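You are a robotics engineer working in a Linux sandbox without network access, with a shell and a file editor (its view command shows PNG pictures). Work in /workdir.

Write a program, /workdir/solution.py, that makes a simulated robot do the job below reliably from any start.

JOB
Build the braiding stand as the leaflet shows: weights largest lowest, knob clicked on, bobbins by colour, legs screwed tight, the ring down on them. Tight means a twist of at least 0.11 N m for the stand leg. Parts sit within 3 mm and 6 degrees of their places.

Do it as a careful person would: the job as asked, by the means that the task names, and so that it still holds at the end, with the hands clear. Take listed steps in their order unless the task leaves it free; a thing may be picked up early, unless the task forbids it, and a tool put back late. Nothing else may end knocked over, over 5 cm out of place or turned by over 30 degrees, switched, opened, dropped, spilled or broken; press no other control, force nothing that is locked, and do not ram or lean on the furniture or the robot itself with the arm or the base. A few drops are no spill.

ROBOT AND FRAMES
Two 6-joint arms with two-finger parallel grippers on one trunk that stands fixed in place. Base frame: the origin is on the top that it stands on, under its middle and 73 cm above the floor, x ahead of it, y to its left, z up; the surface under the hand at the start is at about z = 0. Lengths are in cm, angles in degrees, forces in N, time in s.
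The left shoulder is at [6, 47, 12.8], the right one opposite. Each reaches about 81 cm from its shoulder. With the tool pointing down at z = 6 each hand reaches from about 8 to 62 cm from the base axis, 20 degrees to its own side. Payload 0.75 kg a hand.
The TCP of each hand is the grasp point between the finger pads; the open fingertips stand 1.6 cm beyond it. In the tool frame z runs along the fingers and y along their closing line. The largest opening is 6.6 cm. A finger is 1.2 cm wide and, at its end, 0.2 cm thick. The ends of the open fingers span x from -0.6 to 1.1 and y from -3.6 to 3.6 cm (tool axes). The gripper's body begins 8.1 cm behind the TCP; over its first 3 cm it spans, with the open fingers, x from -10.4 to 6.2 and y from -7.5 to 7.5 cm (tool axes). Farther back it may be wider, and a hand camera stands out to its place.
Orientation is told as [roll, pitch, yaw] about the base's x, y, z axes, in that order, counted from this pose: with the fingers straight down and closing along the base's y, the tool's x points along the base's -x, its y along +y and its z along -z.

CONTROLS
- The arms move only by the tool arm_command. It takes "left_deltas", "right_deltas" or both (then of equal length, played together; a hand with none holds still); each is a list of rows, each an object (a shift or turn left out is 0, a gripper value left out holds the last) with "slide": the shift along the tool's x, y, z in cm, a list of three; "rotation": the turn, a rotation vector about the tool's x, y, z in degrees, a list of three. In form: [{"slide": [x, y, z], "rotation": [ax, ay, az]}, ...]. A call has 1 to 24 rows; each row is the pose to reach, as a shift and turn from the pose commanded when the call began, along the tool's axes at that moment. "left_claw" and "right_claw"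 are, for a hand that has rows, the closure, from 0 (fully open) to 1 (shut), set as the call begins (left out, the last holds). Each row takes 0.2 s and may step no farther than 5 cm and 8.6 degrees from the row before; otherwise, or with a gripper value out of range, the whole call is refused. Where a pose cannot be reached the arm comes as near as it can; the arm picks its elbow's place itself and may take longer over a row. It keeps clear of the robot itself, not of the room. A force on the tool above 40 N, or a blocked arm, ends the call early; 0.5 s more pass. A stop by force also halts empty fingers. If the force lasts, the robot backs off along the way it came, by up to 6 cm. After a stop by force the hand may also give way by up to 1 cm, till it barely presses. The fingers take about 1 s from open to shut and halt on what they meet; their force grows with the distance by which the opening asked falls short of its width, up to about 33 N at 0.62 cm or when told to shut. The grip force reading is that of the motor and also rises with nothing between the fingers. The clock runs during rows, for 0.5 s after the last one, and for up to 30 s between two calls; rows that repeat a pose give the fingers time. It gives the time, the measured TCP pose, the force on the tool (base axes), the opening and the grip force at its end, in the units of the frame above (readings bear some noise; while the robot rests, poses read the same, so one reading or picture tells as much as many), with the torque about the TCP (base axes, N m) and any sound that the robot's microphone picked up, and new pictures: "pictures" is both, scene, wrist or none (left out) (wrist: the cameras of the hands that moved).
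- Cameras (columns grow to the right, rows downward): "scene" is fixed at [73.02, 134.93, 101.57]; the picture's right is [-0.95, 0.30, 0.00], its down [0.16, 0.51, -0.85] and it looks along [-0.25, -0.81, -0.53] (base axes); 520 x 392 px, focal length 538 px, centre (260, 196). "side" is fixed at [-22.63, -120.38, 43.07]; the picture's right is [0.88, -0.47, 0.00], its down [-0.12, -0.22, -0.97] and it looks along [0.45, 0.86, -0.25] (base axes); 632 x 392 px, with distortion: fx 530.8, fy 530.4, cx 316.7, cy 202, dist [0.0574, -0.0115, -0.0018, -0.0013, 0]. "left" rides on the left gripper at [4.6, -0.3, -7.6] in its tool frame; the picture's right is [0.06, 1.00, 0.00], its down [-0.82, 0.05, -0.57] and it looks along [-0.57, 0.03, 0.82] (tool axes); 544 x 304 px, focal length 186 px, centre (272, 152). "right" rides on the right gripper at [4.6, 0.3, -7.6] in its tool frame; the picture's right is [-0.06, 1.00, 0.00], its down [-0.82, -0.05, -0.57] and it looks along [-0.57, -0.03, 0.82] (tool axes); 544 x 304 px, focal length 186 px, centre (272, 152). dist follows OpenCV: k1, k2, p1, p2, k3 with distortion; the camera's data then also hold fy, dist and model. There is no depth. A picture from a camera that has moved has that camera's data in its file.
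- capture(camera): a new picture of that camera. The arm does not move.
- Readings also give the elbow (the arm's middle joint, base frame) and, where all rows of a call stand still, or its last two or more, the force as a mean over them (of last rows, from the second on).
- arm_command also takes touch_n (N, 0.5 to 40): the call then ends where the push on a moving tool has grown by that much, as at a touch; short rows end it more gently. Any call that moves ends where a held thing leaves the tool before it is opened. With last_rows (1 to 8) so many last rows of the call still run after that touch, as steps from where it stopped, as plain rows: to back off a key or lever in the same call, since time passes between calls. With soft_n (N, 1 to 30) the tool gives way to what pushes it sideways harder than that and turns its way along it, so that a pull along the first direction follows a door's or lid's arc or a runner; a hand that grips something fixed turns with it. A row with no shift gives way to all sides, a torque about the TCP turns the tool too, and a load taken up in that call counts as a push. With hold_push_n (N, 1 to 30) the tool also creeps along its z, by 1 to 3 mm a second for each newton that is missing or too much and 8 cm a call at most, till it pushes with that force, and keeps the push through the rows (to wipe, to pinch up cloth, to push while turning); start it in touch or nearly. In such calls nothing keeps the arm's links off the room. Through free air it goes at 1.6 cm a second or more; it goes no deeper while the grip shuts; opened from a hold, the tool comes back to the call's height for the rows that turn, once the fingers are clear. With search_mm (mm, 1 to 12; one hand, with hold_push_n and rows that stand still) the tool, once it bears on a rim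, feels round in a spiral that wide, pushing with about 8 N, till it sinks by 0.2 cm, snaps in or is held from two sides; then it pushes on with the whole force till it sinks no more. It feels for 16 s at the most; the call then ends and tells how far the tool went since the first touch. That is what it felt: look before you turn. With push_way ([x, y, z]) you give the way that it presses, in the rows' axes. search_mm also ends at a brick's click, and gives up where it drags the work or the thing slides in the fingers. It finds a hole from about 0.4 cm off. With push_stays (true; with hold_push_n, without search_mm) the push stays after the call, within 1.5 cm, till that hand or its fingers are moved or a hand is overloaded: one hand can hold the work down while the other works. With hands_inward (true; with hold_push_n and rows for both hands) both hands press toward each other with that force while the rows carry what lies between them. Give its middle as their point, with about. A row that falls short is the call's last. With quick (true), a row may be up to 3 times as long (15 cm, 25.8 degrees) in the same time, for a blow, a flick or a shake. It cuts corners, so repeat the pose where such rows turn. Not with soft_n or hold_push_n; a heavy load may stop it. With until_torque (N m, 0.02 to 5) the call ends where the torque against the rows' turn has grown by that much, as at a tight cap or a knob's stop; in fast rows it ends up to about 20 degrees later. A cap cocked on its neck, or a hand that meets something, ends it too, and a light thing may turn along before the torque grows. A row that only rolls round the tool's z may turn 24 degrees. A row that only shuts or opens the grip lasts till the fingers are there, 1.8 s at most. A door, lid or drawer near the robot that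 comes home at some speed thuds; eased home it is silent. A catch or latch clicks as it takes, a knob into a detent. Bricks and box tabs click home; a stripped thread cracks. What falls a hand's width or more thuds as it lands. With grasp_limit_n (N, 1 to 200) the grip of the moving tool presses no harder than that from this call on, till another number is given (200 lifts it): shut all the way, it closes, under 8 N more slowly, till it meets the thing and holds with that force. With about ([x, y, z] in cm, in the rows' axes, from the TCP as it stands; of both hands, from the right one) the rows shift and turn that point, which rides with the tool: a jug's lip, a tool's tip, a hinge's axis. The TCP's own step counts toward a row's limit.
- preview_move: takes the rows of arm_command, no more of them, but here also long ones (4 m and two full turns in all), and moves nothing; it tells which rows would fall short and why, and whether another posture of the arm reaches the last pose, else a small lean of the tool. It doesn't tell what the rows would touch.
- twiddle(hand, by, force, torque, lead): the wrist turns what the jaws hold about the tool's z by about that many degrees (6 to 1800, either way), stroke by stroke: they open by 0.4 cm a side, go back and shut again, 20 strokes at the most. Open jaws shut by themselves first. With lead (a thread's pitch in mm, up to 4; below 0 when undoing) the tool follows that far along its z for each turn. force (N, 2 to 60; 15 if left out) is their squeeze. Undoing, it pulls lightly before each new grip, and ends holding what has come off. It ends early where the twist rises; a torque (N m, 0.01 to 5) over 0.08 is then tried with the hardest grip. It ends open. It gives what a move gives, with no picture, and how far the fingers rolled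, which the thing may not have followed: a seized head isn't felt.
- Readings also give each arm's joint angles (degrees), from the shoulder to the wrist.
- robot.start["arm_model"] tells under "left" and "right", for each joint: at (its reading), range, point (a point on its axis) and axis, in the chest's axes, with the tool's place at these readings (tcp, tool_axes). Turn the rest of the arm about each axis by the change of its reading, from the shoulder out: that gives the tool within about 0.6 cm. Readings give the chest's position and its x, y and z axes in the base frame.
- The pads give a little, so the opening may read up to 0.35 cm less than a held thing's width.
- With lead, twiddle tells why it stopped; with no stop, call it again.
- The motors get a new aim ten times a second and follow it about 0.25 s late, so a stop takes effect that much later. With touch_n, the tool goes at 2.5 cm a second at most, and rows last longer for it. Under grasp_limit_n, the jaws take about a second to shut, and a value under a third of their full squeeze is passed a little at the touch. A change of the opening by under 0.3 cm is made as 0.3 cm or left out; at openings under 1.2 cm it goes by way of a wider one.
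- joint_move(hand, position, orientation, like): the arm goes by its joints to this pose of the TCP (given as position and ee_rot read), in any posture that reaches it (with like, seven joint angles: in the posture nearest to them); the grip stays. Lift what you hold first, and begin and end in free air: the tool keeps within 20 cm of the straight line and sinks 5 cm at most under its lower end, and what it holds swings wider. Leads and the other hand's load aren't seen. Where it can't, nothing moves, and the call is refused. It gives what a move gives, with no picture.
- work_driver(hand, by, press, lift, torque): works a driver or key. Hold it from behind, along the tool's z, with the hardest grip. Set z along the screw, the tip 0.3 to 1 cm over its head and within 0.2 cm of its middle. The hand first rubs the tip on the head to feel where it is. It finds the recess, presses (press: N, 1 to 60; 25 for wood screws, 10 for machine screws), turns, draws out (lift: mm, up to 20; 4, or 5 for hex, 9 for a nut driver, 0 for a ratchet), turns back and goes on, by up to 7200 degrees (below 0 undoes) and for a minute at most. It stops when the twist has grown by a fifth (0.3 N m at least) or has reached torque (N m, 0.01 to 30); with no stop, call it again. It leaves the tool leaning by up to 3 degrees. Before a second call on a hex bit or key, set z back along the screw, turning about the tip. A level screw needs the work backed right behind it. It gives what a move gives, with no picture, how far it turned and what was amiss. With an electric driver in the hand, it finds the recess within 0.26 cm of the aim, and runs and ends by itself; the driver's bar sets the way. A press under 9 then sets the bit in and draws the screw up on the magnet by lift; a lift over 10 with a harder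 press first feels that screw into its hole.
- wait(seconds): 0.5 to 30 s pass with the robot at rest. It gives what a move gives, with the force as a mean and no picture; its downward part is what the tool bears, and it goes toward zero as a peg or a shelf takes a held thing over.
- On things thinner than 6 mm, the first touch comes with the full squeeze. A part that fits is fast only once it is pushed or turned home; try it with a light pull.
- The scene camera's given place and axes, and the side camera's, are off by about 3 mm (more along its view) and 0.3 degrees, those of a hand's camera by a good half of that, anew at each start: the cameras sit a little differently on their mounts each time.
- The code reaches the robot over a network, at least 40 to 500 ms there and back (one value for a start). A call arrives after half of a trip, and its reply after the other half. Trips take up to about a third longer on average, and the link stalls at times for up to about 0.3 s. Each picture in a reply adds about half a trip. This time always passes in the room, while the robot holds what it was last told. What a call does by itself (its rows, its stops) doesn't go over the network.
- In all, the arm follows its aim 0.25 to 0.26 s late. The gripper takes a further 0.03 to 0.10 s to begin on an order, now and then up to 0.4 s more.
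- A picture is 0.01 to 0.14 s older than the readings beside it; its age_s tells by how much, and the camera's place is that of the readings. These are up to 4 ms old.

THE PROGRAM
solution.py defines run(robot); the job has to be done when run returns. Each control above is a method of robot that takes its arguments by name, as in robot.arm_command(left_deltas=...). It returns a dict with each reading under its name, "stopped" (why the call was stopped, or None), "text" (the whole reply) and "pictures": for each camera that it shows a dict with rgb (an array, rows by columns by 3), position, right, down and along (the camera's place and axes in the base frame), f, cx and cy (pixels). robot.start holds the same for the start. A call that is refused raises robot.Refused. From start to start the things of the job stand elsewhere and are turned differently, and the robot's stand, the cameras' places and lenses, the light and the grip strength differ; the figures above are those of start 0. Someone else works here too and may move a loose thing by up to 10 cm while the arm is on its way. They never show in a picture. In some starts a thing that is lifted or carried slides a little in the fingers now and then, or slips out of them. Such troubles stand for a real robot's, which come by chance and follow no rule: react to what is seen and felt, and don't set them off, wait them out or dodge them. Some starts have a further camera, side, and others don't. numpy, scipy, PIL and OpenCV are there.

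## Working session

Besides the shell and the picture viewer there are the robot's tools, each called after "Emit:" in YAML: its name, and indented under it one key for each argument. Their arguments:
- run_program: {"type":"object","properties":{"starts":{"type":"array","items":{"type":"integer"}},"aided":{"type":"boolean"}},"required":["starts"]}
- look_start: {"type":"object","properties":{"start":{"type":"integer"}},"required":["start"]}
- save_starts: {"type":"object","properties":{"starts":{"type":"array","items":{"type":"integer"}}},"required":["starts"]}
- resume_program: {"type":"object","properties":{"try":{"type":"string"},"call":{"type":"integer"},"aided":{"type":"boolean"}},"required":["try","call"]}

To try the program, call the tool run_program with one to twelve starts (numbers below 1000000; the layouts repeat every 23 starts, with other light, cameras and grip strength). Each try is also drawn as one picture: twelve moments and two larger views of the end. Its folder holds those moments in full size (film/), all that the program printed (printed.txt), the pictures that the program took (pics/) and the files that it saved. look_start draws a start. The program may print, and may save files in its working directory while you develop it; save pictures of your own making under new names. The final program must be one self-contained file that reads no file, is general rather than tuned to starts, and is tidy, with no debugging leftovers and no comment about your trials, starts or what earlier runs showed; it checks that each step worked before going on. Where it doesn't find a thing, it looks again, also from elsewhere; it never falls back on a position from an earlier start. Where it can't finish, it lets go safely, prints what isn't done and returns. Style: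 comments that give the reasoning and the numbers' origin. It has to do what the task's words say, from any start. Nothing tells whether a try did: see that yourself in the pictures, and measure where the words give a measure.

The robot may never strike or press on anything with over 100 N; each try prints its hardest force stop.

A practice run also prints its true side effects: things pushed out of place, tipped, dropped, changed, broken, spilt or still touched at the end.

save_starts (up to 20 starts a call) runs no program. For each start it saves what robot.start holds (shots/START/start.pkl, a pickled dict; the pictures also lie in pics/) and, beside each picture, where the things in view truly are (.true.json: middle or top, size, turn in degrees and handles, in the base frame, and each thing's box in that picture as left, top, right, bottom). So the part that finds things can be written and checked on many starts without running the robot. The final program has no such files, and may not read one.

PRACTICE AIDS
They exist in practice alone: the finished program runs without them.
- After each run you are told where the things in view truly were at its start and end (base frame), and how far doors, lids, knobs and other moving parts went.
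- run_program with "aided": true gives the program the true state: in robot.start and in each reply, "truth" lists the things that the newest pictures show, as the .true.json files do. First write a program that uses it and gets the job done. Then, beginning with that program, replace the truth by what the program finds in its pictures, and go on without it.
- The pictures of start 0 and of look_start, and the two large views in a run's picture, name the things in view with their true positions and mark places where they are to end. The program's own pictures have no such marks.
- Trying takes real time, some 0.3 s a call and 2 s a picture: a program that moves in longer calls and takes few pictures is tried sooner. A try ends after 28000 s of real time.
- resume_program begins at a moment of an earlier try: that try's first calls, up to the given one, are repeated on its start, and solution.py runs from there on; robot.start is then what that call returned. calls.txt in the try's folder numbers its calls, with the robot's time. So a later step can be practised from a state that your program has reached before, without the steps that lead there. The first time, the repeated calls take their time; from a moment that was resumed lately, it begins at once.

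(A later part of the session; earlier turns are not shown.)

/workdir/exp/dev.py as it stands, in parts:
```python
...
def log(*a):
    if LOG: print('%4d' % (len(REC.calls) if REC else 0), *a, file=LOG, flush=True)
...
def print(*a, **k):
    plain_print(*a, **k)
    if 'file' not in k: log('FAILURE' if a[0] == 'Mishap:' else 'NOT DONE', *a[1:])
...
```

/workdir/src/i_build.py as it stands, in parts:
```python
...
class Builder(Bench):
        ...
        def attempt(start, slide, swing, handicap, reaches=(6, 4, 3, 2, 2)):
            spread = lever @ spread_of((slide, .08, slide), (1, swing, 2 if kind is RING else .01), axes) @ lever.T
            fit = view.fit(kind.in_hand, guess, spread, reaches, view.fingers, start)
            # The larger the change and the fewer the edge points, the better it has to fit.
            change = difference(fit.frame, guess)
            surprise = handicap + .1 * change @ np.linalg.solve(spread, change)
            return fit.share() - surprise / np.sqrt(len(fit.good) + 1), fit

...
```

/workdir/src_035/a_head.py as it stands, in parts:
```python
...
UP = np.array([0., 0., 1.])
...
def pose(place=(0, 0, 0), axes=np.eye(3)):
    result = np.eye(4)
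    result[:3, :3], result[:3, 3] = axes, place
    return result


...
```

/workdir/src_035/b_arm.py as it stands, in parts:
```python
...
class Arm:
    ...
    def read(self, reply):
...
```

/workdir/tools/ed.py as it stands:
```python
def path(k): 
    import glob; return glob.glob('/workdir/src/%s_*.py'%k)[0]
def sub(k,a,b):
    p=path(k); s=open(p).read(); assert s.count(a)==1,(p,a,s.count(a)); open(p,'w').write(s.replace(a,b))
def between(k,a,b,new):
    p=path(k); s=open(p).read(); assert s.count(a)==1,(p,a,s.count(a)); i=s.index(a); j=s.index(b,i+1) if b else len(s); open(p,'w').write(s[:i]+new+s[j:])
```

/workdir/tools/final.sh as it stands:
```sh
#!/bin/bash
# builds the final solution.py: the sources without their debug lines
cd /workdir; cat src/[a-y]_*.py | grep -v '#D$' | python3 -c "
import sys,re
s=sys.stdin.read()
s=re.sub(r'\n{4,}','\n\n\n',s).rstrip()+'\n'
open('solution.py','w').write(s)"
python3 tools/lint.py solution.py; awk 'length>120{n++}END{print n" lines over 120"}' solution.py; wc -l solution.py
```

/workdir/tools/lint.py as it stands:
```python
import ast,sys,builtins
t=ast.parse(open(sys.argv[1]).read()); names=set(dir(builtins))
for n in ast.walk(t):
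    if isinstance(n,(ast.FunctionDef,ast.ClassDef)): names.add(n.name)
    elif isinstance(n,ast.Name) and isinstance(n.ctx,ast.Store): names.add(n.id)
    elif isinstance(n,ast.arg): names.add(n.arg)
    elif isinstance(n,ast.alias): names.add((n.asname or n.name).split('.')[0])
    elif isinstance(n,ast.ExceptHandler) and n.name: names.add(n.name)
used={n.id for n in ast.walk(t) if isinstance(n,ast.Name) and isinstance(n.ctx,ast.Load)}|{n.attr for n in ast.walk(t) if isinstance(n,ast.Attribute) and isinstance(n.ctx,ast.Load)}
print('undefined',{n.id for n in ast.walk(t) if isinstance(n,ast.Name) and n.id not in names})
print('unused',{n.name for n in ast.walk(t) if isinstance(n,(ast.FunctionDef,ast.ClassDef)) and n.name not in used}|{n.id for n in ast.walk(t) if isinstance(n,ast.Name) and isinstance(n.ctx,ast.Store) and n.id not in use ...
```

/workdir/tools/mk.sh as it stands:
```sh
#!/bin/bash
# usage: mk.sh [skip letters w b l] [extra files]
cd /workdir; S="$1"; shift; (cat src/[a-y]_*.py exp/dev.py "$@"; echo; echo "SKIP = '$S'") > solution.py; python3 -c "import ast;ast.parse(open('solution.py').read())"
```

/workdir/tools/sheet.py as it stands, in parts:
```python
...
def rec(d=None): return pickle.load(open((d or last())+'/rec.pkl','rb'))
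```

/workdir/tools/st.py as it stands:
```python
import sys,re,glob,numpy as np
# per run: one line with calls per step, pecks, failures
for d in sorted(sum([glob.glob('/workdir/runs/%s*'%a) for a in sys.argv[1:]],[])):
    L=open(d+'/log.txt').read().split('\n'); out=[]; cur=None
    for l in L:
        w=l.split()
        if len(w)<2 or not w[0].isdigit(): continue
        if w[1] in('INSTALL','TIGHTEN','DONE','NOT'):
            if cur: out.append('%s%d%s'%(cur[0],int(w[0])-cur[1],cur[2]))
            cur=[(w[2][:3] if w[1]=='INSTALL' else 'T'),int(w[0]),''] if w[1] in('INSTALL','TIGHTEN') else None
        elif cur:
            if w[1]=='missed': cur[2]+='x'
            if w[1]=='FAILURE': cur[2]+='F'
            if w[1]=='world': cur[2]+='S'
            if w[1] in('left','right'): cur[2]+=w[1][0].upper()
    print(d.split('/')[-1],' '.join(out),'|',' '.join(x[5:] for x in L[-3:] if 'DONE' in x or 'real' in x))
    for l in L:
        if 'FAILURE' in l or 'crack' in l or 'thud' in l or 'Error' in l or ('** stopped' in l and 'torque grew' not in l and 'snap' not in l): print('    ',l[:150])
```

Emit:
run_program:
  starts: [12,18,20,1,2,3,5,6]
  aided: true

```text
start 12: the program ran to its end; ended at 1759 s after 954 calls; force stops 0; side effects: none; picture: runs/039_start12/film.png
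truly, at the start (base frame, cm): braiding stand base middle [32.7, -0.4, 4.1], turned -88.0 degrees; largest counterweight middle [7.3, -17.1, 0.6], turned 65.0 degrees; large counterweight middle [23.5, -22.6, 0.6], turned -168.0 degrees; small counterweight middle [43.0, -43.3, 0.6], turned 73.0 degrees; smallest counterweight middle [42.4, -18.1, 0.6], turned 19.0 degrees; braiding bobbin middle [41.2, -25.0, 1.8], turned 116.0 degrees; braiding bobbin middle [22.8, -43.3, 1.8], turned 79.0 degrees; braiding bobbin middle [13.9, -5.6, 1.8], turned 53.0 degrees; braiding bobbin middle [31.4, -24.3, 1.8], turned -43.0 degrees; braiding bobbin middle [31.0, -39.4, 1.8], turned -108.0 degrees; braiding bobbin middle [25.7, -33.3, 1.8], turned -171.0 degrees; braiding bobbin middle [18.9, -37.9, 1.8], turned -1.0 degrees; braiding bobbin middle [33.6, -16.5, 1.8], turned 160.0 degrees; top ring middle [41.1, 28.0, 0.8], turned -75.0 degrees; weight knob middle [57.4, -28.0, 1.1], turned 4.0 degrees; stand leg middle [25.6, 36.7, 8.7], turned -97.0 degrees
truly, at the end (base frame, cm): braiding stand base middle [32.6, -0.5, 4.1], turned -88.0 degrees; largest counterweight middle [32.7, -0.5, 2.8], turned 67.0 degrees; large counterweight middle [32.6, -0.6, 4.0], turned -119.0 degrees; small counterweight middle [32.7, -0.5, 5.2], turned 135.0 degrees; smallest counterweight middle [32.7, -0.5, 6.4], turned 20.0 degrees; braiding bobbin middle [41.9, -3.4, 4.0], turned 147.0 degrees; braiding bobbin middle [23.4, 2.3, 4.0], turned 174.0 degrees; braiding bobbin middle [41.7, 2.9, 4.0], turned 55.0 degrees; braiding bobbin middle [23.5, -3.8, 4.0], turned 9.0 degrees; braiding bobbin middle [29.8, -9.7, 4.0], turned -97.0 degrees; braiding bobbin middle [35.5, 8.8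, 4.0], turned -158.0 degrees; braiding bobbin middle [36.0, -9.7, 4.0], turned 26.0 degrees; braiding bobbin middle [29.3, 8.6, 4.0], turned 175.0 degrees; top ring middle [32.7, -0.6, 16.0], turned -178.0 degrees; weight knob middle [32.6, -0.5, 8.2], turned -52.0 degrees; stand leg middle [36.7, -4.4, 9.5], turned -89.0 degrees
Mishap: dropped on purpose
Mishap: dropped on purpose

start 18: the program ran to its end; ended at 1833 s after 995 calls; force stops 0; side effects: bs leg3 on the floor; picture: runs/039_start18/film.png
truly, at the start (base frame, cm): braiding stand base middle [27.8, -1.8, 4.1], turned 89.0 degrees; largest counterweight middle [46.2, -48.2, 0.6], turned -165.0 degrees; large counterweight middle [53.6, -33.1, 0.6], turned 147.0 degrees; small counterweight middle [15.6, -34.1, 0.6], turned 124.0 degrees; smallest counterweight middle [47.4, -24.5, 0.6], turned 44.0 degrees; braiding bobbin middle [42.2, -18.9, 1.8], turned -103.0 degrees; braiding bobbin middle [19.0, -41.2, 1.8], turned -87.0 degrees; braiding bobbin middle [17.5, -19.0, 1.8], turned 112.0 degrees; braiding bobbin middle [37.3, -34.3, 1.8], turned 117.0 degrees; braiding bobbin middle [26.2, -43.3, 1.8], turned -18.0 degrees; braiding bobbin middle [26.7, -20.7, 1.8], turned 11.0 degrees; braiding bobbin middle [29.4, -32.7, 1.8], turned 4.0 degrees; braiding bobbin middle [45.6, -8.1, 1.8], turned 167.0 degrees; top ring middle [36.7, 23.9, 0.8], turned -64.0 degrees; weight knob middle [60.5, -27.0, 1.1], turned 160.0 degrees; stand leg middle [15.9, 33.8, 8.7], turned -80.0 degrees
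truly, at the end (base frame, cm): braiding stand base middle [27.6, -2.5, 4.1], turned 88.0 degrees; largest counterweight middle [27.6, -2.5, 2.8], turned -138.0 degrees; large counterweight middle [27.7, -2.5, 4.0], turned -155.0 degrees; small counterweight middle [27.6, -2.5, 5.2], turned 104.0 degrees; smallest counterweight middle [27.7, -2.4, 6.4], turned 117.0 degrees; braiding bobbin middle [36.7, -6.0, 4.0], turned -101.0 degrees; braiding bobbin middle [18.6, 1.0, 4.0], turned 20.0 degrees; braiding bobbin middle [36.9, 0.3, 4.0], turned 90.0 degrees; braiding bobbin middle [18.3, -5.2, 4.0], turned 159.0 degrees; braiding bobbin middle [24.1, -11.6, 4.0], turned -20.0 degrees; braiding bobbin middle [31.1, 6.6, 4.0], turned 65.0 degrees; braiding bobbin middle [24.9, 6.9, 4.0], turned 50.0 degrees; braiding bobbin middle [30.3, -11.8, 4.0], turned 169.0 degrees; top ring middle [36.7, 23.9, 0.8], turned -64.0 degrees; weight knob middle [27.6, -2.5, 8.2], turned -83.0 degrees; stand leg middle [31.5, -6.7, 9.5], turned -62.0 degrees
Mishap: the right arm fell short of a pose
Mishap: the base is not where it was
Mishap: dropped on purpose
Not done: the leg was not found within reach
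Not mounted: leg, ring

start 20: the program ran to its end; ended at 1537 s after 888 calls; force stops 0; side effects: none; picture: runs/039_start20/film.png
truly, at the start (base frame, cm): braiding stand base middle [33.4, -2.1, 4.1], turned -93.0 degrees; largest counterweight middle [45.3, -25.5, 0.6], turned -155.0 degrees; large counterweight middle [40.6, -43.9, 0.6], turned 169.0 degrees; small counterweight middle [59.7, -38.5, 0.6], turned 4.0 degrees; smallest counterweight middle [26.4, -36.7, 0.6], turned 99.0 degrees; braiding bobbin middle [41.1, -18.2, 1.8], turned -75.0 degrees; braiding bobbin middle [20.3, -45.0, 1.8], turned 109.0 degrees; braiding bobbin middle [17.1, -10.0, 1.8], turned -91.0 degrees; braiding bobbin middle [30.5, -26.4, 1.8], turned 122.0 degrees; braiding bobbin middle [37.0, -37.7, 1.8], turned -19.0 degrees; braiding bobbin middle [13.8, -23.9, 1.8], turned 178.0 degrees; braiding bobbin middle [5.5, -28.1, 1.8], turned -29.0 degrees; braiding bobbin middle [35.1, -18.9, 1.8], turned -14.0 degrees; top ring middle [37.0, 25.7, 0.8], turned -41.0 degrees; weight knob middle [43.4, -38.1, 1.1], turned -87.0 degrees; stand leg middle [11.1, 32.4, 8.7], turned -69.0 degrees
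truly, at the end (base frame, cm): braiding stand base middle [33.0, -2.4, 4.1], turned -92.0 degrees; largest counterweight middle [33.0, -2.5, 2.8], turned -51.0 degrees; large counterweight middle [33.0, -2.4, 4.0], turned -89.0 degrees; small counterweight middle [33.0, -2.5, 5.2], turned -87.0 degrees; smallest counterweight middle [33.0, -2.4, 6.4], turned 130.0 degrees; braiding bobbin middle [42.1, -5.8, 4.0], turned -55.0 degrees; braiding bobbin middle [24.0, 0.9, 4.0], turned 171.0 degrees; braiding bobbin middle [42.3, 0.3, 4.0], turned -114.0 degrees; braiding bobbin middle [23.7, -5.2, 4.0], turned 166.0 degrees; braiding bobbin middle [29.6, -11.5, 4.0], turned -18.0 degrees; braiding bobbin middle [36.4, 6.6, 4.0], turned 161.0 degrees; braiding bobbin middle [35.8, -11.7, 4.0], turned -72.0 degrees; braiding bobbin middle [30.3, 6.9, 4.0], turned -5.0 degrees; top ring middle [33.1, -2.5, 16.0], turned -92.0 degrees; weight knob middle [33.0, -2.4, 8.2], turned -43.0 degrees; stand leg middle [36.9, -6.6, 9.5], turned -25.0 degrees
Mishap: dropped on purpose
Mishap: dropped on purpose

start 1: the program ran to its end; ended at 1947 s after 1046 calls; force stops 0; side effects: none; picture: runs/039_start1/film.png
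truly, at the start (base frame, cm): braiding stand base middle [32.8, -0.6, 4.1], turned -93.0 degrees; largest counterweight middle [44.3, -42.6, 0.6], turned -160.0 degrees; large counterweight middle [13.1, -27.7, 0.6], turned 28.0 degrees; small counterweight middle [38.6, -19.0, 0.6], turned 79.0 degrees; smallest counterweight middle [47.3, -31.1, 0.6], turned 140.0 degrees; braiding bobbin middle [41.9, -26.9, 1.8], turned -81.0 degrees; braiding bobbin middle [25.3, -43.6, 1.8], turned 114.0 degrees; braiding bobbin middle [25.7, -18.6, 1.8], turned -17.0 degrees; braiding bobbin middle [34.3, -31.7, 1.8], turned -115.0 degrees; braiding bobbin middle [32.3, -38.0, 1.8], turned 38.0 degrees; braiding bobbin middle [16.1, -21.1, 1.8], turned -99.0 degrees; braiding bobbin middle [27.2, -26.5, 1.8], turned -75.0 degrees; braiding bobbin middle [31.8, -20.1, 1.8], turned 72.0 degrees; top ring middle [37.0, 28.4, 0.8], turned -105.0 degrees; weight knob middle [59.1, -32.8, 1.1], turned 48.0 degrees; stand leg middle [20.6, 35.6, 8.7], turned -100.0 degrees
truly, at the end (base frame, cm): braiding stand base middle [32.5, -0.7, 4.1], turned -93.0 degrees; largest counterweight middle [32.5, -0.8, 2.8], turned -87.0 degrees; large counterweight middle [32.5, -0.8, 4.0], turned 25.0 degrees; braiding bobbin middle [23.5, 2.8, 4.0], turned -95.0 degrees; braiding bobbin middle [41.5, -4.3, 4.0], turned 170.0 degrees; braiding bobbin middle [23.1, -3.3, 4.0], turned 46.0 degrees; braiding bobbin middle [41.9, 1.9, 4.0], turned -116.0 degrees; braiding bobbin middle [36.2, 8.3, 4.0], turned 81.0 degrees; braiding bobbin middle [28.9, -9.7, 4.0], turned -144.0 degrees; braiding bobbin middle [30.0, 8.6, 4.0], turned -44.0 degrees; braiding bobbin middle [35.1, -10.1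, 4.0], turned 81.0 degrees; top ring middle [32.5, -0.7, 16.0], turned 177.0 degrees; stand leg middle [36.3, -5.0, 9.5], turned -120.0 degrees; stand leg middle [28.3, -4.5, 9.5], turned -88.0 degrees; stand leg middle [36.7, 3.0, 9.5], turned -71.0 degrees; stand leg middle [28.7, 3.5, 9.5], turned -98.0 degrees
Mishap: dropped on purpose
Mishap: dropped on purpose

start 2: the program ran to its end; ended at 1617 s after 894 calls; force stops 0; side effects: none; picture: runs/039_start2/film.png
truly, at the start (base frame, cm): braiding stand base middle [35.1, -2.4, 4.1], turned 92.0 degrees; largest counterweight middle [5.1, -30.7, 0.6], turned -91.0 degrees; large counterweight middle [51.9, -34.9, 0.6], turned 3.0 degrees; small counterweight middle [15.4, -25.4, 0.6], turned 128.0 degrees; smallest counterweight middle [12.2, -13.6, 0.6], turned -14.0 degrees; braiding bobbin middle [30.5, -25.5, 1.8], turned -58.0 degrees; braiding bobbin middle [25.4, -43.0, 1.8], turned 108.0 degrees; braiding bobbin middle [18.7, -17.0, 1.8], turned -61.0 degrees; braiding bobbin middle [42.1, -33.0, 1.8], turned -110.0 degrees; braiding bobbin middle [36.7, -41.9, 1.8], turned -129.0 degrees; braiding bobbin middle [36.5, -31.7, 1.8], turned 5.0 degrees; braiding bobbin middle [24.3, -35.0, 1.8], turned -55.0 degrees; braiding bobbin middle [31.2, -18.8, 1.8], turned -81.0 degrees; top ring middle [39.7, 24.7, 0.8], turned -92.0 degrees; weight knob middle [43.4, -27.7, 1.1], turned -95.0 degrees; stand leg middle [23.4, 30.7, 8.7], turned -115.0 degrees
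truly, at the end (base frame, cm): braiding stand base middle [34.5, -3.0, 4.1], turned 90.0 degrees; largest counterweight middle [34.5, -3.0, 2.8], turned -91.0 degrees; large counterweight middle [34.5, -3.0, 4.0], turned 62.0 degrees; small counterweight middle [34.5, -3.0, 5.2], turned 131.0 degrees; smallest counterweight middle [34.6, -3.0, 6.4], turned -14.0 degrees; braiding bobbin middle [25.3, 0.1, 4.0], turned -54.0 degrees; braiding bobbin middle [43.7, -6.0, 4.0], turned 172.0 degrees; braiding bobbin middle [43.8, 0.1, 4.0], turned -68.0 degrees; braiding bobbin middle [25.4, -6.1, 4.0], turned -36.0 degrees; braiding bobbin middle [31.5, -12.2, 4.0], turned -144.0 degrees; braiding bobbin middle [37.6, 6.2, 4.0], turned 36.0 degrees; braiding bobbin middle [31.4, 6.2, 4.0], turned -24.0 degrees; braiding bobbin middle [37.7, -12.2, 4.0], turned -113.0 degrees; top ring middle [34.6, -3.1, 16.0], turned -180.0 degrees; weight knob middle [34.5, -3.0, 8.2], turned -112.0 degrees; stand leg middle [38.6, -7.0, 9.5], turned -122.0 degrees
Mishap: dropped on purpose
Mishap: dropped on purpose

start 3: the program ran to its end; ended at 1488 s after 865 calls; force stops 0; side effects: none; picture: runs/039_start3/film.png
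truly, at the start (base frame, cm): braiding stand base middle [30.7, -0.1, 4.1], turned -92.0 degrees; largest counterweight middle [53.1, -26.5, 0.6], turned 79.0 degrees; large counterweight middle [40.8, -18.6, 0.6], turned -25.0 degrees; small counterweight middle [24.0, -47.4, 0.6], turned -61.0 degrees; smallest counterweight middle [54.5, -44.7, 0.6], turned -135.0 degrees; braiding bobbin middle [28.6, -24.5, 1.8], turned 42.0 degrees; braiding bobbin middle [11.2, -28.7, 1.8], turned 137.0 degrees; braiding bobbin middle [12.3, -17.8, 1.8], turned 100.0 degrees; braiding bobbin middle [29.7, -33.2, 1.8], turned -112.0 degrees; braiding bobbin middle [36.7, -44.1, 1.8], turned -70.0 degrees; braiding bobbin middle [20.9, -17.0, 1.8], turned 34.0 degrees; braiding bobbin middle [19.8, -24.1, 1.8], turned 137.0 degrees; braiding bobbin middle [31.1, -16.6, 1.8], turned 35.0 degrees; top ring middle [40.8, 25.9, 0.8], turned -70.0 degrees; weight knob middle [34.9, -30.2, 1.1], turned -19.0 degrees; stand leg middle [24.1, 34.9, 8.7], turned -109.0 degrees
truly, at the end (base frame, cm): braiding stand base middle [30.3, -0.9, 4.1], turned -93.0 degrees; largest counterweight middle [30.3, -0.9, 2.8], turned 74.0 degrees; large counterweight middle [30.3, -0.9, 4.0], turned 0.0 degrees; small counterweight middle [30.3, -0.9, 5.2], turned 115.0 degrees; smallest counterweight middle [30.3, -0.9, 6.4], turned -110.0 degrees; braiding bobbin middle [39.3, -4.4, 4.0], turned 52.0 degrees; braiding bobbin middle [21.3, 2.6, 4.0], turned 124.0 degrees; braiding bobbin middle [39.6, 1.8, 4.0], turned 69.0 degrees; braiding bobbin middle [21.0, -3.5, 4.0], turned -86.0 degrees; braiding bobbin middle [26.7, -9.9, 4.0], turned -39.0 degrees; braiding bobbin middle [33.8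, 8.1, 4.0], turned 91.0 degrees; braiding bobbin middle [32.9, -10.3, 4.0], turned 123.0 degrees; braiding bobbin middle [27.7, 8.4, 4.0], turned 60.0 degrees; top ring middle [30.3, -0.9, 16.0], turned -93.0 degrees; weight knob middle [30.3, -0.9, 8.2], turned 9.0 degrees; stand leg middle [34.1, -5.1, 9.5], turned -96.0 degrees
Mishap: dropped on purpose

start 5: the program ran to its end; ended at 2396 s after 1214 calls; force stops 0; side effects: none; picture: runs/039_start5/film.png
truly, at the start (base frame, cm): braiding stand base middle [20.4, 8.6, 4.1], turned -3.0 degrees; largest counterweight middle [8.8, -16.9, 0.6], turned -161.0 degrees; large counterweight middle [40.7, 6.6, 0.6], turned -98.0 degrees; small counterweight middle [11.1, -30.9, 0.6], turned -91.0 degrees; smallest counterweight middle [62.9, -17.0, 0.6], turned 141.0 degrees; braiding bobbin middle [39.4, -7.4, 1.8], turned -91.0 degrees; braiding bobbin middle [34.2, -25.9, 1.8], turned 74.0 degrees; braiding bobbin middle [26.1, -11.6, 1.8], turned -111.0 degrees; braiding bobbin middle [46.7, -17.1, 1.8], turned -78.0 degrees; braiding bobbin middle [41.5, -25.0, 1.8], turned 179.0 degrees; braiding bobbin middle [19.3, -9.9, 1.8], turned -149.0 degrees; braiding bobbin middle [32.0, -15.3, 1.8], turned 160.0 degrees; braiding bobbin middle [33.1, -7.6, 1.8], turned -98.0 degrees; top ring middle [36.0, 32.9, 0.8], turned -82.0 degrees; weight knob middle [41.9, -16.8, 1.1], turned -86.0 degrees; stand leg middle [21.2, 41.8, 8.7], turned -94.0 degrees
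truly, at the end (base frame, cm): braiding stand base middle [20.2, 9.0, 4.1], turned -1.0 degrees; largest counterweight middle [20.1, 9.0, 2.8], turned -164.0 degrees; large counterweight middle [20.2, 9.0, 4.0], turned -127.0 degrees; small counterweight middle [20.1, 9.0, 5.2], turned 134.0 degrees; braiding bobbin middle [23.5, 18.0, 4.0], turned 175.0 degrees; braiding bobbin middle [16.8, -0.2, 4.0], turned 74.0 degrees; braiding bobbin middle [17.3, 18.3, 4.0], turned -68.0 degrees; braiding bobbin middle [23.0, -0.3, 4.0], turned -63.0 degrees; braiding bobbin middle [29.2, 5.6, 4.0], turned -129.0 degrees; braiding bobbin middle [11.0, 12.3, 4.0], turned -145.0 degrees; braiding bobbin middle [10.9, 6.1, 4.0], turned -130.0 degrees; braiding bobbin middle [29.4, 11.8, 4.0], turned -101.0 degrees; top ring middle [20.2, 8.9, 16.0], turned 178.0 degrees; weight knob middle [20.2, 9.0, 8.2], turned -10.0 degrees; stand leg middle [16.3, 13.1, 9.5], turned 39.0 degrees; stand leg middle [24.3, 12.9, 9.5], turned -80.0 degrees
Mishap: dropped on purpose
Mishap: dropped on purpose

start 6: the program ran to its end; ended at 1617 s after 906 calls; force stops 0; side effects: none; picture: runs/039_start6/film.png
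truly, at the start (base frame, cm): braiding stand base middle [34.0, -1.0, 4.1], turned -90.0 degrees; largest counterweight middle [40.3, -45.5, 0.6], turned 36.0 degrees; large counterweight middle [39.6, -20.9, 0.6], turned -101.0 degrees; small counterweight middle [8.1, -7.7, 0.6], turned -25.0 degrees; smallest counterweight middle [40.1, -28.5, 0.6], turned 21.0 degrees; braiding bobbin middle [28.4, -26.4, 1.8], turned 11.0 degrees; braiding bobbin middle [15.0, -31.9, 1.8], turned 100.0 degrees; braiding bobbin middle [15.7, -8.5, 1.8], turned 86.0 degrees; braiding bobbin middle [38.7, -38.3, 1.8], turned 98.0 degrees; braiding bobbin middle [24.7, -42.5, 1.8], turned 60.0 degrees; braiding bobbin middle [19.7, -17.6, 1.8], turned 4.0 degrees; braiding bobbin middle [22.3, -30.0, 1.8], turned 67.0 degrees; braiding bobbin middle [26.4, -17.6, 1.8], turned 149.0 degrees; top ring middle [40.5, 24.4, 0.8], turned -75.0 degrees; weight knob middle [52.3, -33.6, 1.1], turned 116.0 degrees; stand leg middle [20.7, 37.6, 8.7], turned -74.0 degrees
truly, at the end (base frame, cm): braiding stand base middle [33.6, -1.5, 4.1], turned -91.0 degrees; largest counterweight middle [33.6, -1.5, 2.8], turned 66.0 degrees; large counterweight middle [33.6, -1.6, 4.0], turned -72.0 degrees; small counterweight middle [33.5, -1.5, 5.2], turned 34.0 degrees; braiding bobbin middle [42.8, -4.7, 4.0], turned 37.0 degrees; braiding bobbin middle [24.5, 1.6, 4.0], turned 98.0 degrees; braiding bobbin middle [24.4, -4.5, 4.0], turned 75.0 degrees; braiding bobbin middle [42.8, 1.4, 4.0], turned 141.0 degrees; braiding bobbin middle [30.4, -10.7, 4.0], turned 52.0 degrees; braiding bobbin middle [36.8, 7.7, 4.0], turned 67.0 degrees; braiding bobbin middle [30.6, 7.6, 4.0], turned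 81.0 degrees; braiding bobbin middle [36.6, -10.7, 4.0], turned 156.0 degrees; top ring middle [33.6, -1.6, 16.0], turned 179.0 degrees; weight knob middle [33.6, -1.5, 8.2], turned 160.0 degrees; stand leg middle [37.6, -5.6, 9.5], turned -104.0 degrees; stand leg middle [29.6, -5.5, 9.5], turned -114.0 degrees
Mishap: dropped on purpose
Mishap: dropped on purpose
```

```bash
cd /workdir; python3 tools/st.py 039; grep -n -B14 -A14 "fell short" runs/039_start18/log.txt | cut -c1-200
```

```text
039_start1 lar28R lar31R sma34R sma31R kno34R yel41Rx yel27R red34RR red31R gre27R gre29R blu32R blu25R leg118Lxxxxxxxxxx T46 leg82LFSLx T50 leg53Lxx T46 leg29L T62 rin92LFSL | DONE real 1257 cpu 135
      646 FAILURE dropped on purpose
      969 FAILURE dropped on purpose
039_start12 lar30R lar28R sma29R sma27R kno31R yel33L yel37SR red33R red31R gre32R gre31R blu31R blu27R leg45Lx T47 leg31L T48 leg29L T64 leg70LFSL T60 rin96LFSL | DONE real 1241 cpu 152
      743 FAILURE dropped on purpose
      874 ** stopped: None heard: thud
      874 FAILURE dropped on purpose
039_start18 lar31R lar33R sma27R sma27R kno33R yel29R yel29R red28R red38RFR gre25R gre71RFxxxxx blu37Rx blu31R leg49Lxx T45 leg50Lxx T48 leg31L T67 leg201LFSSSSR | DONE real 1397 cpu 367
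      306 FAILURE the right arm fell short of a pose
      381 FAILURE the base is not where it was
      807 FAILURE dropped on purpose
      808 ** stopped: None heard: thud, thud, thud
039_start2 lar27R lar30R sma27R sma28R kno31R yel31R yel28R red26R red28R gre28R gre29R blu31R blu28R leg29L T61 leg29L T47 leg27L T64 leg66LFSL T44 rin91LFSL | DONE real 1085 cpu 118
      708 FAILURE dropped on purpose
      818 FAILURE dropped on purpose
039_start20 lar31R lar32R sma33R sma26R kno31R yel28L yel30R red33R red29R gre32R gre29R blu26R blu30R leg30L T47 leg39Lx T47 leg67LFSL T45 leg30L T44 rin85LFSL | DONE real 1028 cpu 120
      631 ** stopped: None heard: thud
      631 FAILURE dropped on purpose
      818 FAILURE dropped on purpose
039_start3 lar28R lar29R sma34R sma32R kno27R yel25R yel27R red31R red26R gre32R gre33R blu36Rx blu27R leg29L T49 leg29L T45 leg31L T45 leg39Lx T61 rin86LFSL | DONE real 1073 cpu 117
      795 FAILURE dropped on purpose
039_start5 lar27R lar30L sma30R sma56RL kno37R yel37L yel27R red37L red30R gre32L gre37R blu33L blu31R leg31L T47 leg42Lx T55 leg34L T44 leg300LFSSSSLLLxxx T58 rin93LFSLx | DONE real 1641 cpu 372
      779 ** stopped: None heard: thud
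      779 FAILURE dropped on purpose
     1136 FAILURE dropped on purpose
039_start6 lar26R lar27R sma31R sma28R kno32R yel28R yel39SRR red28R red27R gre28R gre31R blu30L blu29R leg31L T46 leg40Lx T45 leg35L T48 leg83LFSLxx T46 rin84LFSL | DONE real 1103 cpu 125
      706 FAILURE dropped on purpose
      838 FAILURE dropped on purpose
304- 291    poise 0.04 0.68
305- 292  peck [-0. -0.] [-0.01  0.03]
306- 293    sink 3.92 F -1
307- 294    sink 3.66 F 3
308- 296    sink 2.17 F 4
309- 298   load 0.93 272 [-0.03 -0.02 -0.12  0.37 -1.4  -0.  ] 2.83
310- 298   base 0.86 103 [-0.03  0.04  0.01 -0.01  0.   -0.03]
311- 298  seat [-0.05  0.07  0.12] 
312- 301 INSTALL red bobbin [3.1  9.21 2.2 ]
313- 301  move 1.1 relay 1.1 [ 18.8  -40.79  -0.06] 0
314- 301   right lean 0 [ 25.74 -28.55 158.91   0.03  49.19  -3.97] [75.35 33.73 74.47  0.03 71.25 17.27]
315- 301   route 0.2 1
316- 304   close red bobbin 0.83 267 [ 19.16 -41.04   0.46] 0
317- 304   close red bobbin 0.65 202 [ 19.28 -40.89  -0.14] 0
318: 306 FAILURE the right arm fell short of a pose
319- 309   route 0.0 1
320- 311 board [27.5 -1.5  0. ] 0.85
321- 311   base 0.94 218 [ 0.25 -0.05 -0.08 -0.02  0.2  -0.2 ]
322- 311  move 5.8 relay 5.8 [ 19.16 -41.04   0.46] 0
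323- 311   right lean 20 [ 21.25 -11.82 147.42   2.42  63.94   5.15] [ 81.78  42.99  60.12 -15.55  89.05 -49.9 ]
324- 311   route 0.0 1
325- 313   close red bobbin 0.98 251 [ 19.3  -40.99   0.45] 0
326- 313   close red bobbin 0.98 250 [ 19.31 -40.99   0.4 ] 0
327- 315    poise 0.45 0.49
328- 316    poise 0.06 0.59
329- 317    poise 0.04 0.58
330- 318    sink 2.66 F 1
331- 320  grip 2.89 [ 0.12  0.    0.18 -0.    0.82 -0.  ]
332- 321   stance 2.8 best 2.8
```

```bash
cd /workdir; awk '$1>=470 && $1<=600' runs/039_start1/log.txt | grep -v "poise\|route\|sink\|stance" | cut -c1-170 | head -90; ls runs/039_start1 | grep -E "s0(4[6-9]|5)"| tr '\n' ' '
```

```text
 471   close leg 0.73 108 [20.12 35.55  1.27] 0
 477  grip 2.09 [-0.36  0.    0.12  0.   -2.33 -0.  ]
 480   load 0.89 173 [-0.09  0.13 -0.01 -1.25 -0.26  0.  ] 2.09
 480   base 0.90 77 [-0.11  0.1  -0.01 -0.1   0.22 -0.31]
 482   load 0.90 177 [ 0.02  0.02  0.   -0.07  0.03  0.  ] 2.09
 482   base 0.92 81 [-0.02 -0.01 -0.01  0.01  0.09 -0.13]
 485  peck [-0. -0.] [-0.06  0.11]
 488  missed [-0.04  0.12  1.3 ]
 490   load 0.91 177 [-0.   -0.03  0.    0.24 -0.02  0.  ] 2.05
 490   base 0.91 79 [ 0.   -0.02 -0.01  0.03  0.05 -0.06]
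 493  peck [-0.   -0.04] [-0.01  0.  ]
 496  missed [0.14 0.11 1.3 ]
 498   load 0.92 179 [ 0.08 -0.08 -0.04  0.53  0.65 -0.  ] 2.05
 498   base 0.91 81 [-0.01  0.01  0.    0.01  0.04 -0.05]
 507  peck [ 0.04 -0.08] [-0.13 -0.16]
 509  missed [-0.04 -0.08  1.31]
 511   load 0.88 172 [ 0.05 -0.02 -0.02  0.11  0.28  0.  ] 2.05
 511   base 0.92 82 [ 0.01 -0.   -0.    0.01  0.02 -0.02]
 514  peck [ 0.12 -0.08] [ 0.03 -0.07]
 516  missed [0.08 0.   1.28]
 518   load 0.89 172 [-0.14 -0.02  0.04  0.1  -0.95  0.  ] 2.05
 518   base 0.95 82 [ 0.01 -0.01 -0.    0.01  0.03 -0.02]
 522  peck [-0.2   0.04] [-0.24  0.1 ]
 524  missed [-0.11  0.22  1.31]
 526   load 0.88 170 [ 0.06 -0.01 -0.04  0.11  0.42  0.  ] 2.05
 526   base 0.90 79 [ 0.01 -0.   -0.    0.01  0.   -0.  ]
 530  peck [ 0.16 -0.12] [ 0.16 -0.13]
 532  missed [ 0.33 -0.03  1.3 ]
 534   load 0.89 174 [ 0.13  0.01 -0.06 -0.05  0.95 -0.  ] 2.05
 534   base 0.93 83 [-0.    0.    0.    0.    0.   -0.01]
 536  peck [-0.16 -0.08] [-0.07 -0.11]
 538  missed [ 0.06 -0.05  1.32]
 540   load 0.88 175 [ 0.05 -0.03 -0.03  0.15  0.38 -0.  ] 2.09
 540   base 0.92 84 [-0.01 -0.02 -0.01  0.02  0.02 -0.02]
 545  peck [-0.24 -0.04] [-0.22  0.01]
 547  missed [-0.12  0.06  1.34]
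 549   load 0.88 175 [-0.02 -0.    0.01  0.03 -0.08  0.  ] 2.09
 549   base 0.91 85 [ 0.01 -0.   -0.    0.01  0.01 -0.01]
 556  peck [0.12 0.24] [0.12 0.32]
 559  missed [0.32 0.45 1.31]
 561   load 0.85 171 [ 0.24 -0.02 -0.08  0.18  1.86 -0.  ] 2.09
 561   base 0.95 82 [ 0.01  0.01  0.01  0.01 -0.01  0.01]
 564  peck [ 0.04 -0.28] [-0.04 -0.31]
 567  missed [ 0.25 -0.15  1.33]
 569   load 0.89 183 [ 0.27 -0.   -0.11 -0.03  1.94 -0.  ] 2.09
 569   base 0.96 85 [ 0.    0.01  0.    0.   -0.   -0.  ]
 574  peck [0.2  0.16] [-0.04  0.06]
 583   load 0.91 184 [-0.1   0.01  0.05  0.04 -0.71  0.  ] 2.09
 583   base 0.96 92 [-0.01 -0.03 -0.04  0.01 -0.03  0.02]
 583  seat [ 0.1   0.08 -0.14] 
 586 TIGHTEN right [  53.23   36.27   57.56    0.18   88.22 -148.69]
 593   base 0.89 124 [ 0.07  0.02  0.01 -0.03  0.03 -0.21]
 598   stroke False [ 53.37  36.38  57.01  -0.3   88.92 141.15] [ 0.   -0.02 11.68] 2.05
s0465_load.jpg s0471_pre.jpg s0480_load.jpg s0482_load.jpg s0490_load.jpg s0498_load.jpg s0511_load.jpg s0518_load.jpg s0526_load.jpg s0534_load.jpg s0540_load.jpg s0549_load.jpg s0561_load.jpg s0569_load.jpg s0583_load.jpg 
```

```bash
cd /workdir; python3 - <<'E'
import cv2,numpy as np
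ims=[cv2.imread('runs/039_start1/s%04d_load.jpg'%k) for k in (482,511,569,583)]
ims=[cv2.resize(i[130:500,400:700],None,fx=1.4,fy=1.4,interpolation=cv2.INTER_CUBIC) for i in ims]
cv2.imwrite('view/a.png',np.hstack(ims))
E
cat runs/03[4-9]_start*/log.txt > /dev/null; python3 - <<'E'
import glob,re,collections
H=collections.defaultdict(collections.Counter)
for f in glob.glob('/workdir/runs/03[2-9]_start*/log.txt'):
    k=None;n=0
    for l in open(f):
        if 'INSTALL' in l:
            if k: H[k][n]+=1
            k=l.split()[2] if 'leg' in l or 'ring' in l or 'knob' in l else l.split()[3]; n=0
        if ' missed ' in l: n+=1
    if k: H[k][n]+=1
for k in H: print(k,sorted(H[k].items()))
E
```

```text
weight [(0, 160)]
knob [(0, 38), (1, 2)]
bobbin [(0, 315), (1, 4), (5, 1)]
leg [(0, 209), (1, 23), (2, 8), (3, 2), (10, 1)]
ring [(0, 52), (1, 2)]
```

View /workdir/view/a.png

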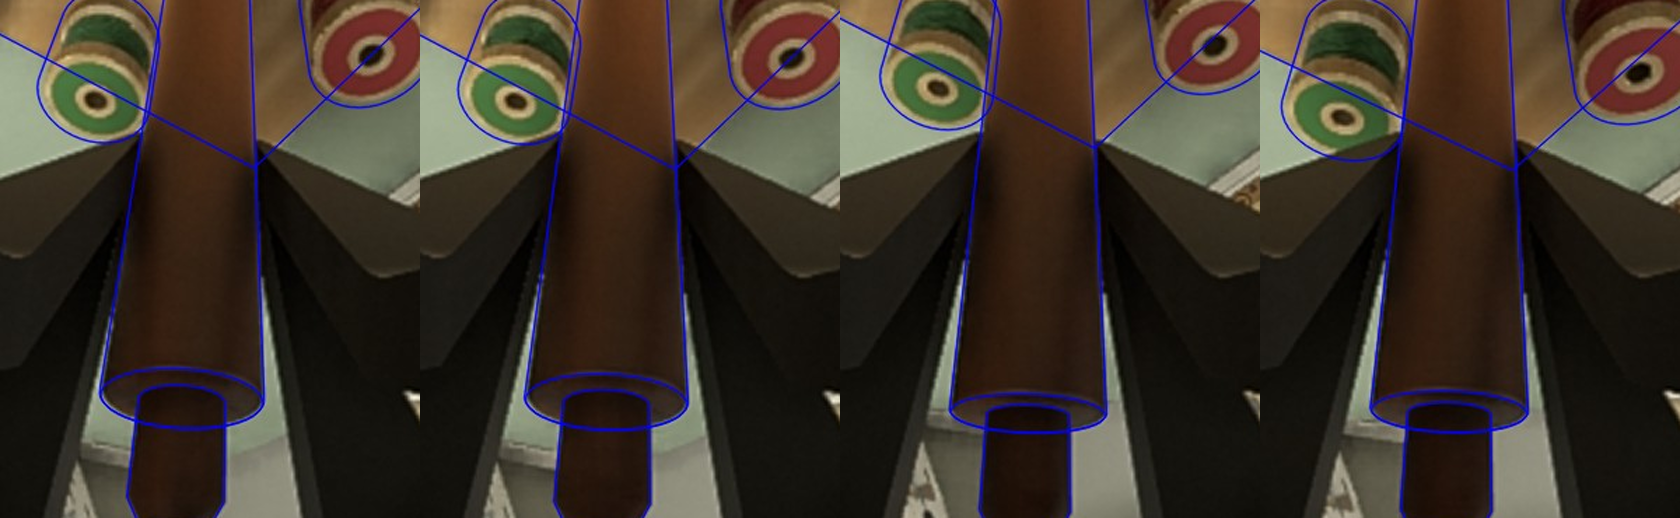

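```bash
cd /workdir; awk '$1>=364 && $1<=440' runs/039_start18/log.txt | grep -v "poise\|route\|sink\|stance" | cut -c1-170 | head -70; python3 - <<'E'
import sys; sys.path[:0]=['/workdir/tools']
from sheet import *
r=rec('/workdir/runs/039_start18')
for i in (304,305):
    n,kw,rp=r['calls'][i]; print(n,str(kw)[:200]); print(rp['text'][:900])
E
```

```text
 364 INSTALL green bobbin [-9.21 -3.1   2.2 ]
 364  move 0.4 relay 0.4 [45.47 -7.47  0.01] 0
 364   right lean 0 [ 44.87  47.75  53.24   0.07  78.56 -14.83] [55.67 21.15 95.85  0.07 62.52 -2.33]
 367   close green bobbin 0.91 296 [45.56 -7.93  0.2 ] 0
 367   close green bobbin 0.87 277 [45.57 -7.92  0.17] 0
 376  grip 2.83 [-0.16  0.   -0.04  0.   -0.42 -0.  ]
 379   load 0.97 273 [-0.13 -0.1  -0.02  0.35  0.23 -0.  ] 2.83
 379   base 0.37 70 [-0.02  0.24  0.06 -0.    0.06 -0.03]
 381   load 0.97 273 [-0.   -0.    0.    0.02 -0.02 -0.  ] 2.83
 381   base 0.15 29 [-0.02  0.08  0.05 -0.   -0.   -0.01]
 381 FAILURE the base is not where it was
 384 board [27.5 -1.5  0. ] 0.64
 384   base 0.93 129 [ 0.28  0.17  0.12 -0.02  0.33 -0.31]
 386   load 0.97 271 [ 0.   -0.    0.    0.03  0.06 -0.  ] 2.83
 386   base 0.69 134 [-0.1   0.09  0.1  -0.05 -0.1   0.13]
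 388   load 0.97 270 [-0.   -0.01 -0.01  0.08 -0.07 -0.  ] 2.83
 388   base 0.61 121 [-0.05 -0.01  0.03 -0.06 -0.   -0.03]
 391  peck [-0. -0.] [ 0.07 -0.05]
 393  missed [ 0.07 -0.08  2.56]
 395   load 0.96 267 [ 0.01  0.   -0.01 -0.04  0.14 -0.  ] 2.83
 395   base 0.66 131 [-0.01  0.01  0.02 -0.06 -0.02 -0.01]
 398  peck [-0.04  0.04] [-0.   -0.02]
 400  missed [ 0.02 -0.04  2.56]
 402   load 0.97 270 [ 0.   -0.   -0.01  0.05  0.08 -0.  ] 2.83
 402   base 0.75 148 [ 0.01  0.01  0.01 -0.06 -0.1   0.11]
 406  peck [-0.04  0.08] [0.04 0.05]
 408  missed [0.06 0.02 2.55]
 410   load 0.96 265 [ 0.    0.   -0.01 -0.04  0.04 -0.  ] 2.83
 410   base 0.77 152 [-0.    0.01  0.02 -0.06 -0.08  0.09]
 412  peck [-0.12  0.04] [-0.05  0.01]
 414  missed [-0.01 -0.02  2.55]
 416   load 0.95 264 [ 0.01 -0.   -0.01  0.05  0.08 -0.  ] 2.83
 416   base 0.80 159 [-0.    0.01  0.03 -0.07 -0.04  0.03]
 418  peck [-0.12  0.12] [-0.05  0.05]
 420  missed [-0.03  0.04  2.57]
 422   load 0.96 268 [ 0.   -0.   -0.01  0.05  0.02 -0.  ] 2.83
 422   base 0.78 154 [ 0.   -0.01  0.   -0.06 -0.01 -0.02]
 424  peck [-0.16 -0.12] [-0.14 -0.18]
 432   load 0.93 261 [-0.13  0.01 -0.08 -0.34 -3.37 -0.  ] 2.83
 432   base 0.68 128 [-0.11  0.11  0.06 -0.03 -0.07  0.13]
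 432  seat [-0.19 -0.06  0.27] 
 435 INSTALL blue bobbin [ 9.21 -3.1   2.2 ]
 435  move 2.1 relay 2.1 [ 26.56 -20.54  -0.06] 0
 435   right lean 15 [ 53.29   0.45 133.08  -4.01  31.04  11.83] [ 63.11  46.04  53.46   6.87  66.39 -26.63]
 438   close blue bobbin 0.97 329 [ 26.73 -20.51   0.27] 0
 438   close blue bobbin 0.97 329 [ 26.73 -20.51   0.27] 0
arm_command {'right_deltas': [{'slide': [0.0, 0.0, 0.0], 'rotation': [0.0, 0.0, 0.0]}, {'slide': [0.0, 0.0, 0.0], 'rotation': [0.0, 0.0, 0.0]}, {'slide': [0.0, 0.0, 0.0], 'rotation': [0.0, 0.0, 0.0]}, {'slide': [
time: 516.6
left_position: [33.76, 46.38, 29.39]
left_ee_rot: [-3.6, -0.7, 4.5]
left_contact_force: [0.5, 0.0, 1.5]
left_mean force: [0.18, -0.03, 0.1]
left_torque: [-0.01, -0.04, -0.02]
left_grip_width: 6.6
left_gripper_force: 0.1
left_joint angles: [-1.2, -14.9, 0.0, 93.3, 3.6, 100.6, 3.9]
left_elbow: [3.97, 47.0, 43.31]
right_position: [18.55, -40.66, 7.73]
right_ee_rot: [0.4, -1.9, 29.7]
right_contact_force: [1.6, 0.2, 0.8]
right_mean force: [0.9, 0.35, 0.51]
right_torque: [0.0, -0.02, 0.01]
right_grip_width: 5.01
right_gripper_force: 0.0
right_joint angles: [26.0, -38.5, 0.0, 152.6, 0.6, 64.0, -4.1]
right_elbow: [-6.6, -53.11, 39.99]
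right joints allow a turn about the tool's z of: [30.0, -20.0]
chest position: [-0.01, -0.0, 12.79]
chest axes: [[1.0, 0.0, 0.0], [0.0, 1.0, 0.0], [0.0, 0.0, 1.0]]
arm_command {'right_deltas': [{'slide': [-0.4281, -0.5966, 0.4002], 'rotation': [0.5717, 1.6586, -0.2784]}, {'slide': [0.149, -0.6891, 2.2096], 'rotation': [0.559, 2.8457, -0.3082]}, {'slide': [0.2635, -0.6778, 3
time: 518.0
left_position: [33.76, 46.38, 29.39]
left_ee_rot: [-3.6, -0.7, 4.5]
left_contact_force: [0.0, 0.8, 0.4]
left_torque: [-0.01, -0.01, -0.02]
left_grip_width: 6.6
left_gripper_force: 0.2
left_joint angles: [-1.2, -14.9, 0.0, 93.3, 3.6, 100.6, 3.9]
left_elbow: [3.97, 47.0, 43.31]
right_position: [18.78, -41.28, 4.04]
right_ee_rot: [-0.1, 0.5, 29.9]
right_contact_force: [0.9, -0.3, 2.5]
right_torque: [-0.08, 0.22, 0.0]
right_grip_width: 5.01
right_gripper_force: 0.2
right_joint angles: [24.3, -30.4, 0.0, 156.5, -0.2, 54.4, -5.6]
right_elbow: [-3.13, -51.09, 41.7]
right hand out of reach, approached as far as the arm can: row 4 (row 4: the arm would meet the robot's body; short by 0.3 cm and 0.0 degrees)
right joints allow a turn about the tool's z of: [20.0, 0.0]
chest position: [-0.01, -0.0, 12.79]
chest axes: [[1.0, 0.0, 0.0], [0.0, 1.0, 0.0], [0.0, 0.0, 1.0]]
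```

```bash
cd /workdir; tools/final.sh >/dev/null; awk 'length>120{print FILENAME": "$0}' solution.py
```

```text
solution.py:             fits += [attempt(frame @ pose(along * UP), 1, 12, 1, (14, 9, 6, 4, 3, 2)) for along in np.arange(-6, 7) * .3]
```

```bash
cd /workdir; cat > /tmp/e.py <<'E'
exec(open('/workdir/tools/ed.py').read())
sub('i','''            fits += [attempt(frame @ pose(along * UP), 1, 12, 1, (14, 9, 6, 4, 3, 2)) for along in np.arange(-6, 7) * .3]
''','''            fits += [attempt(frame @ pose(.3 * k * UP), 1, 12, 1, (14, 9, 6, 4, 3, 2)) for k in range(-6, 7)]
''')
E
python3 /tmp/e.py; tools/final.sh; cp -r src src_039; tools/mk.sh ''
```

```text
undefined set()
unused {'__init__', '_', 'run'}
 lines over 120
2152 solution.py
```

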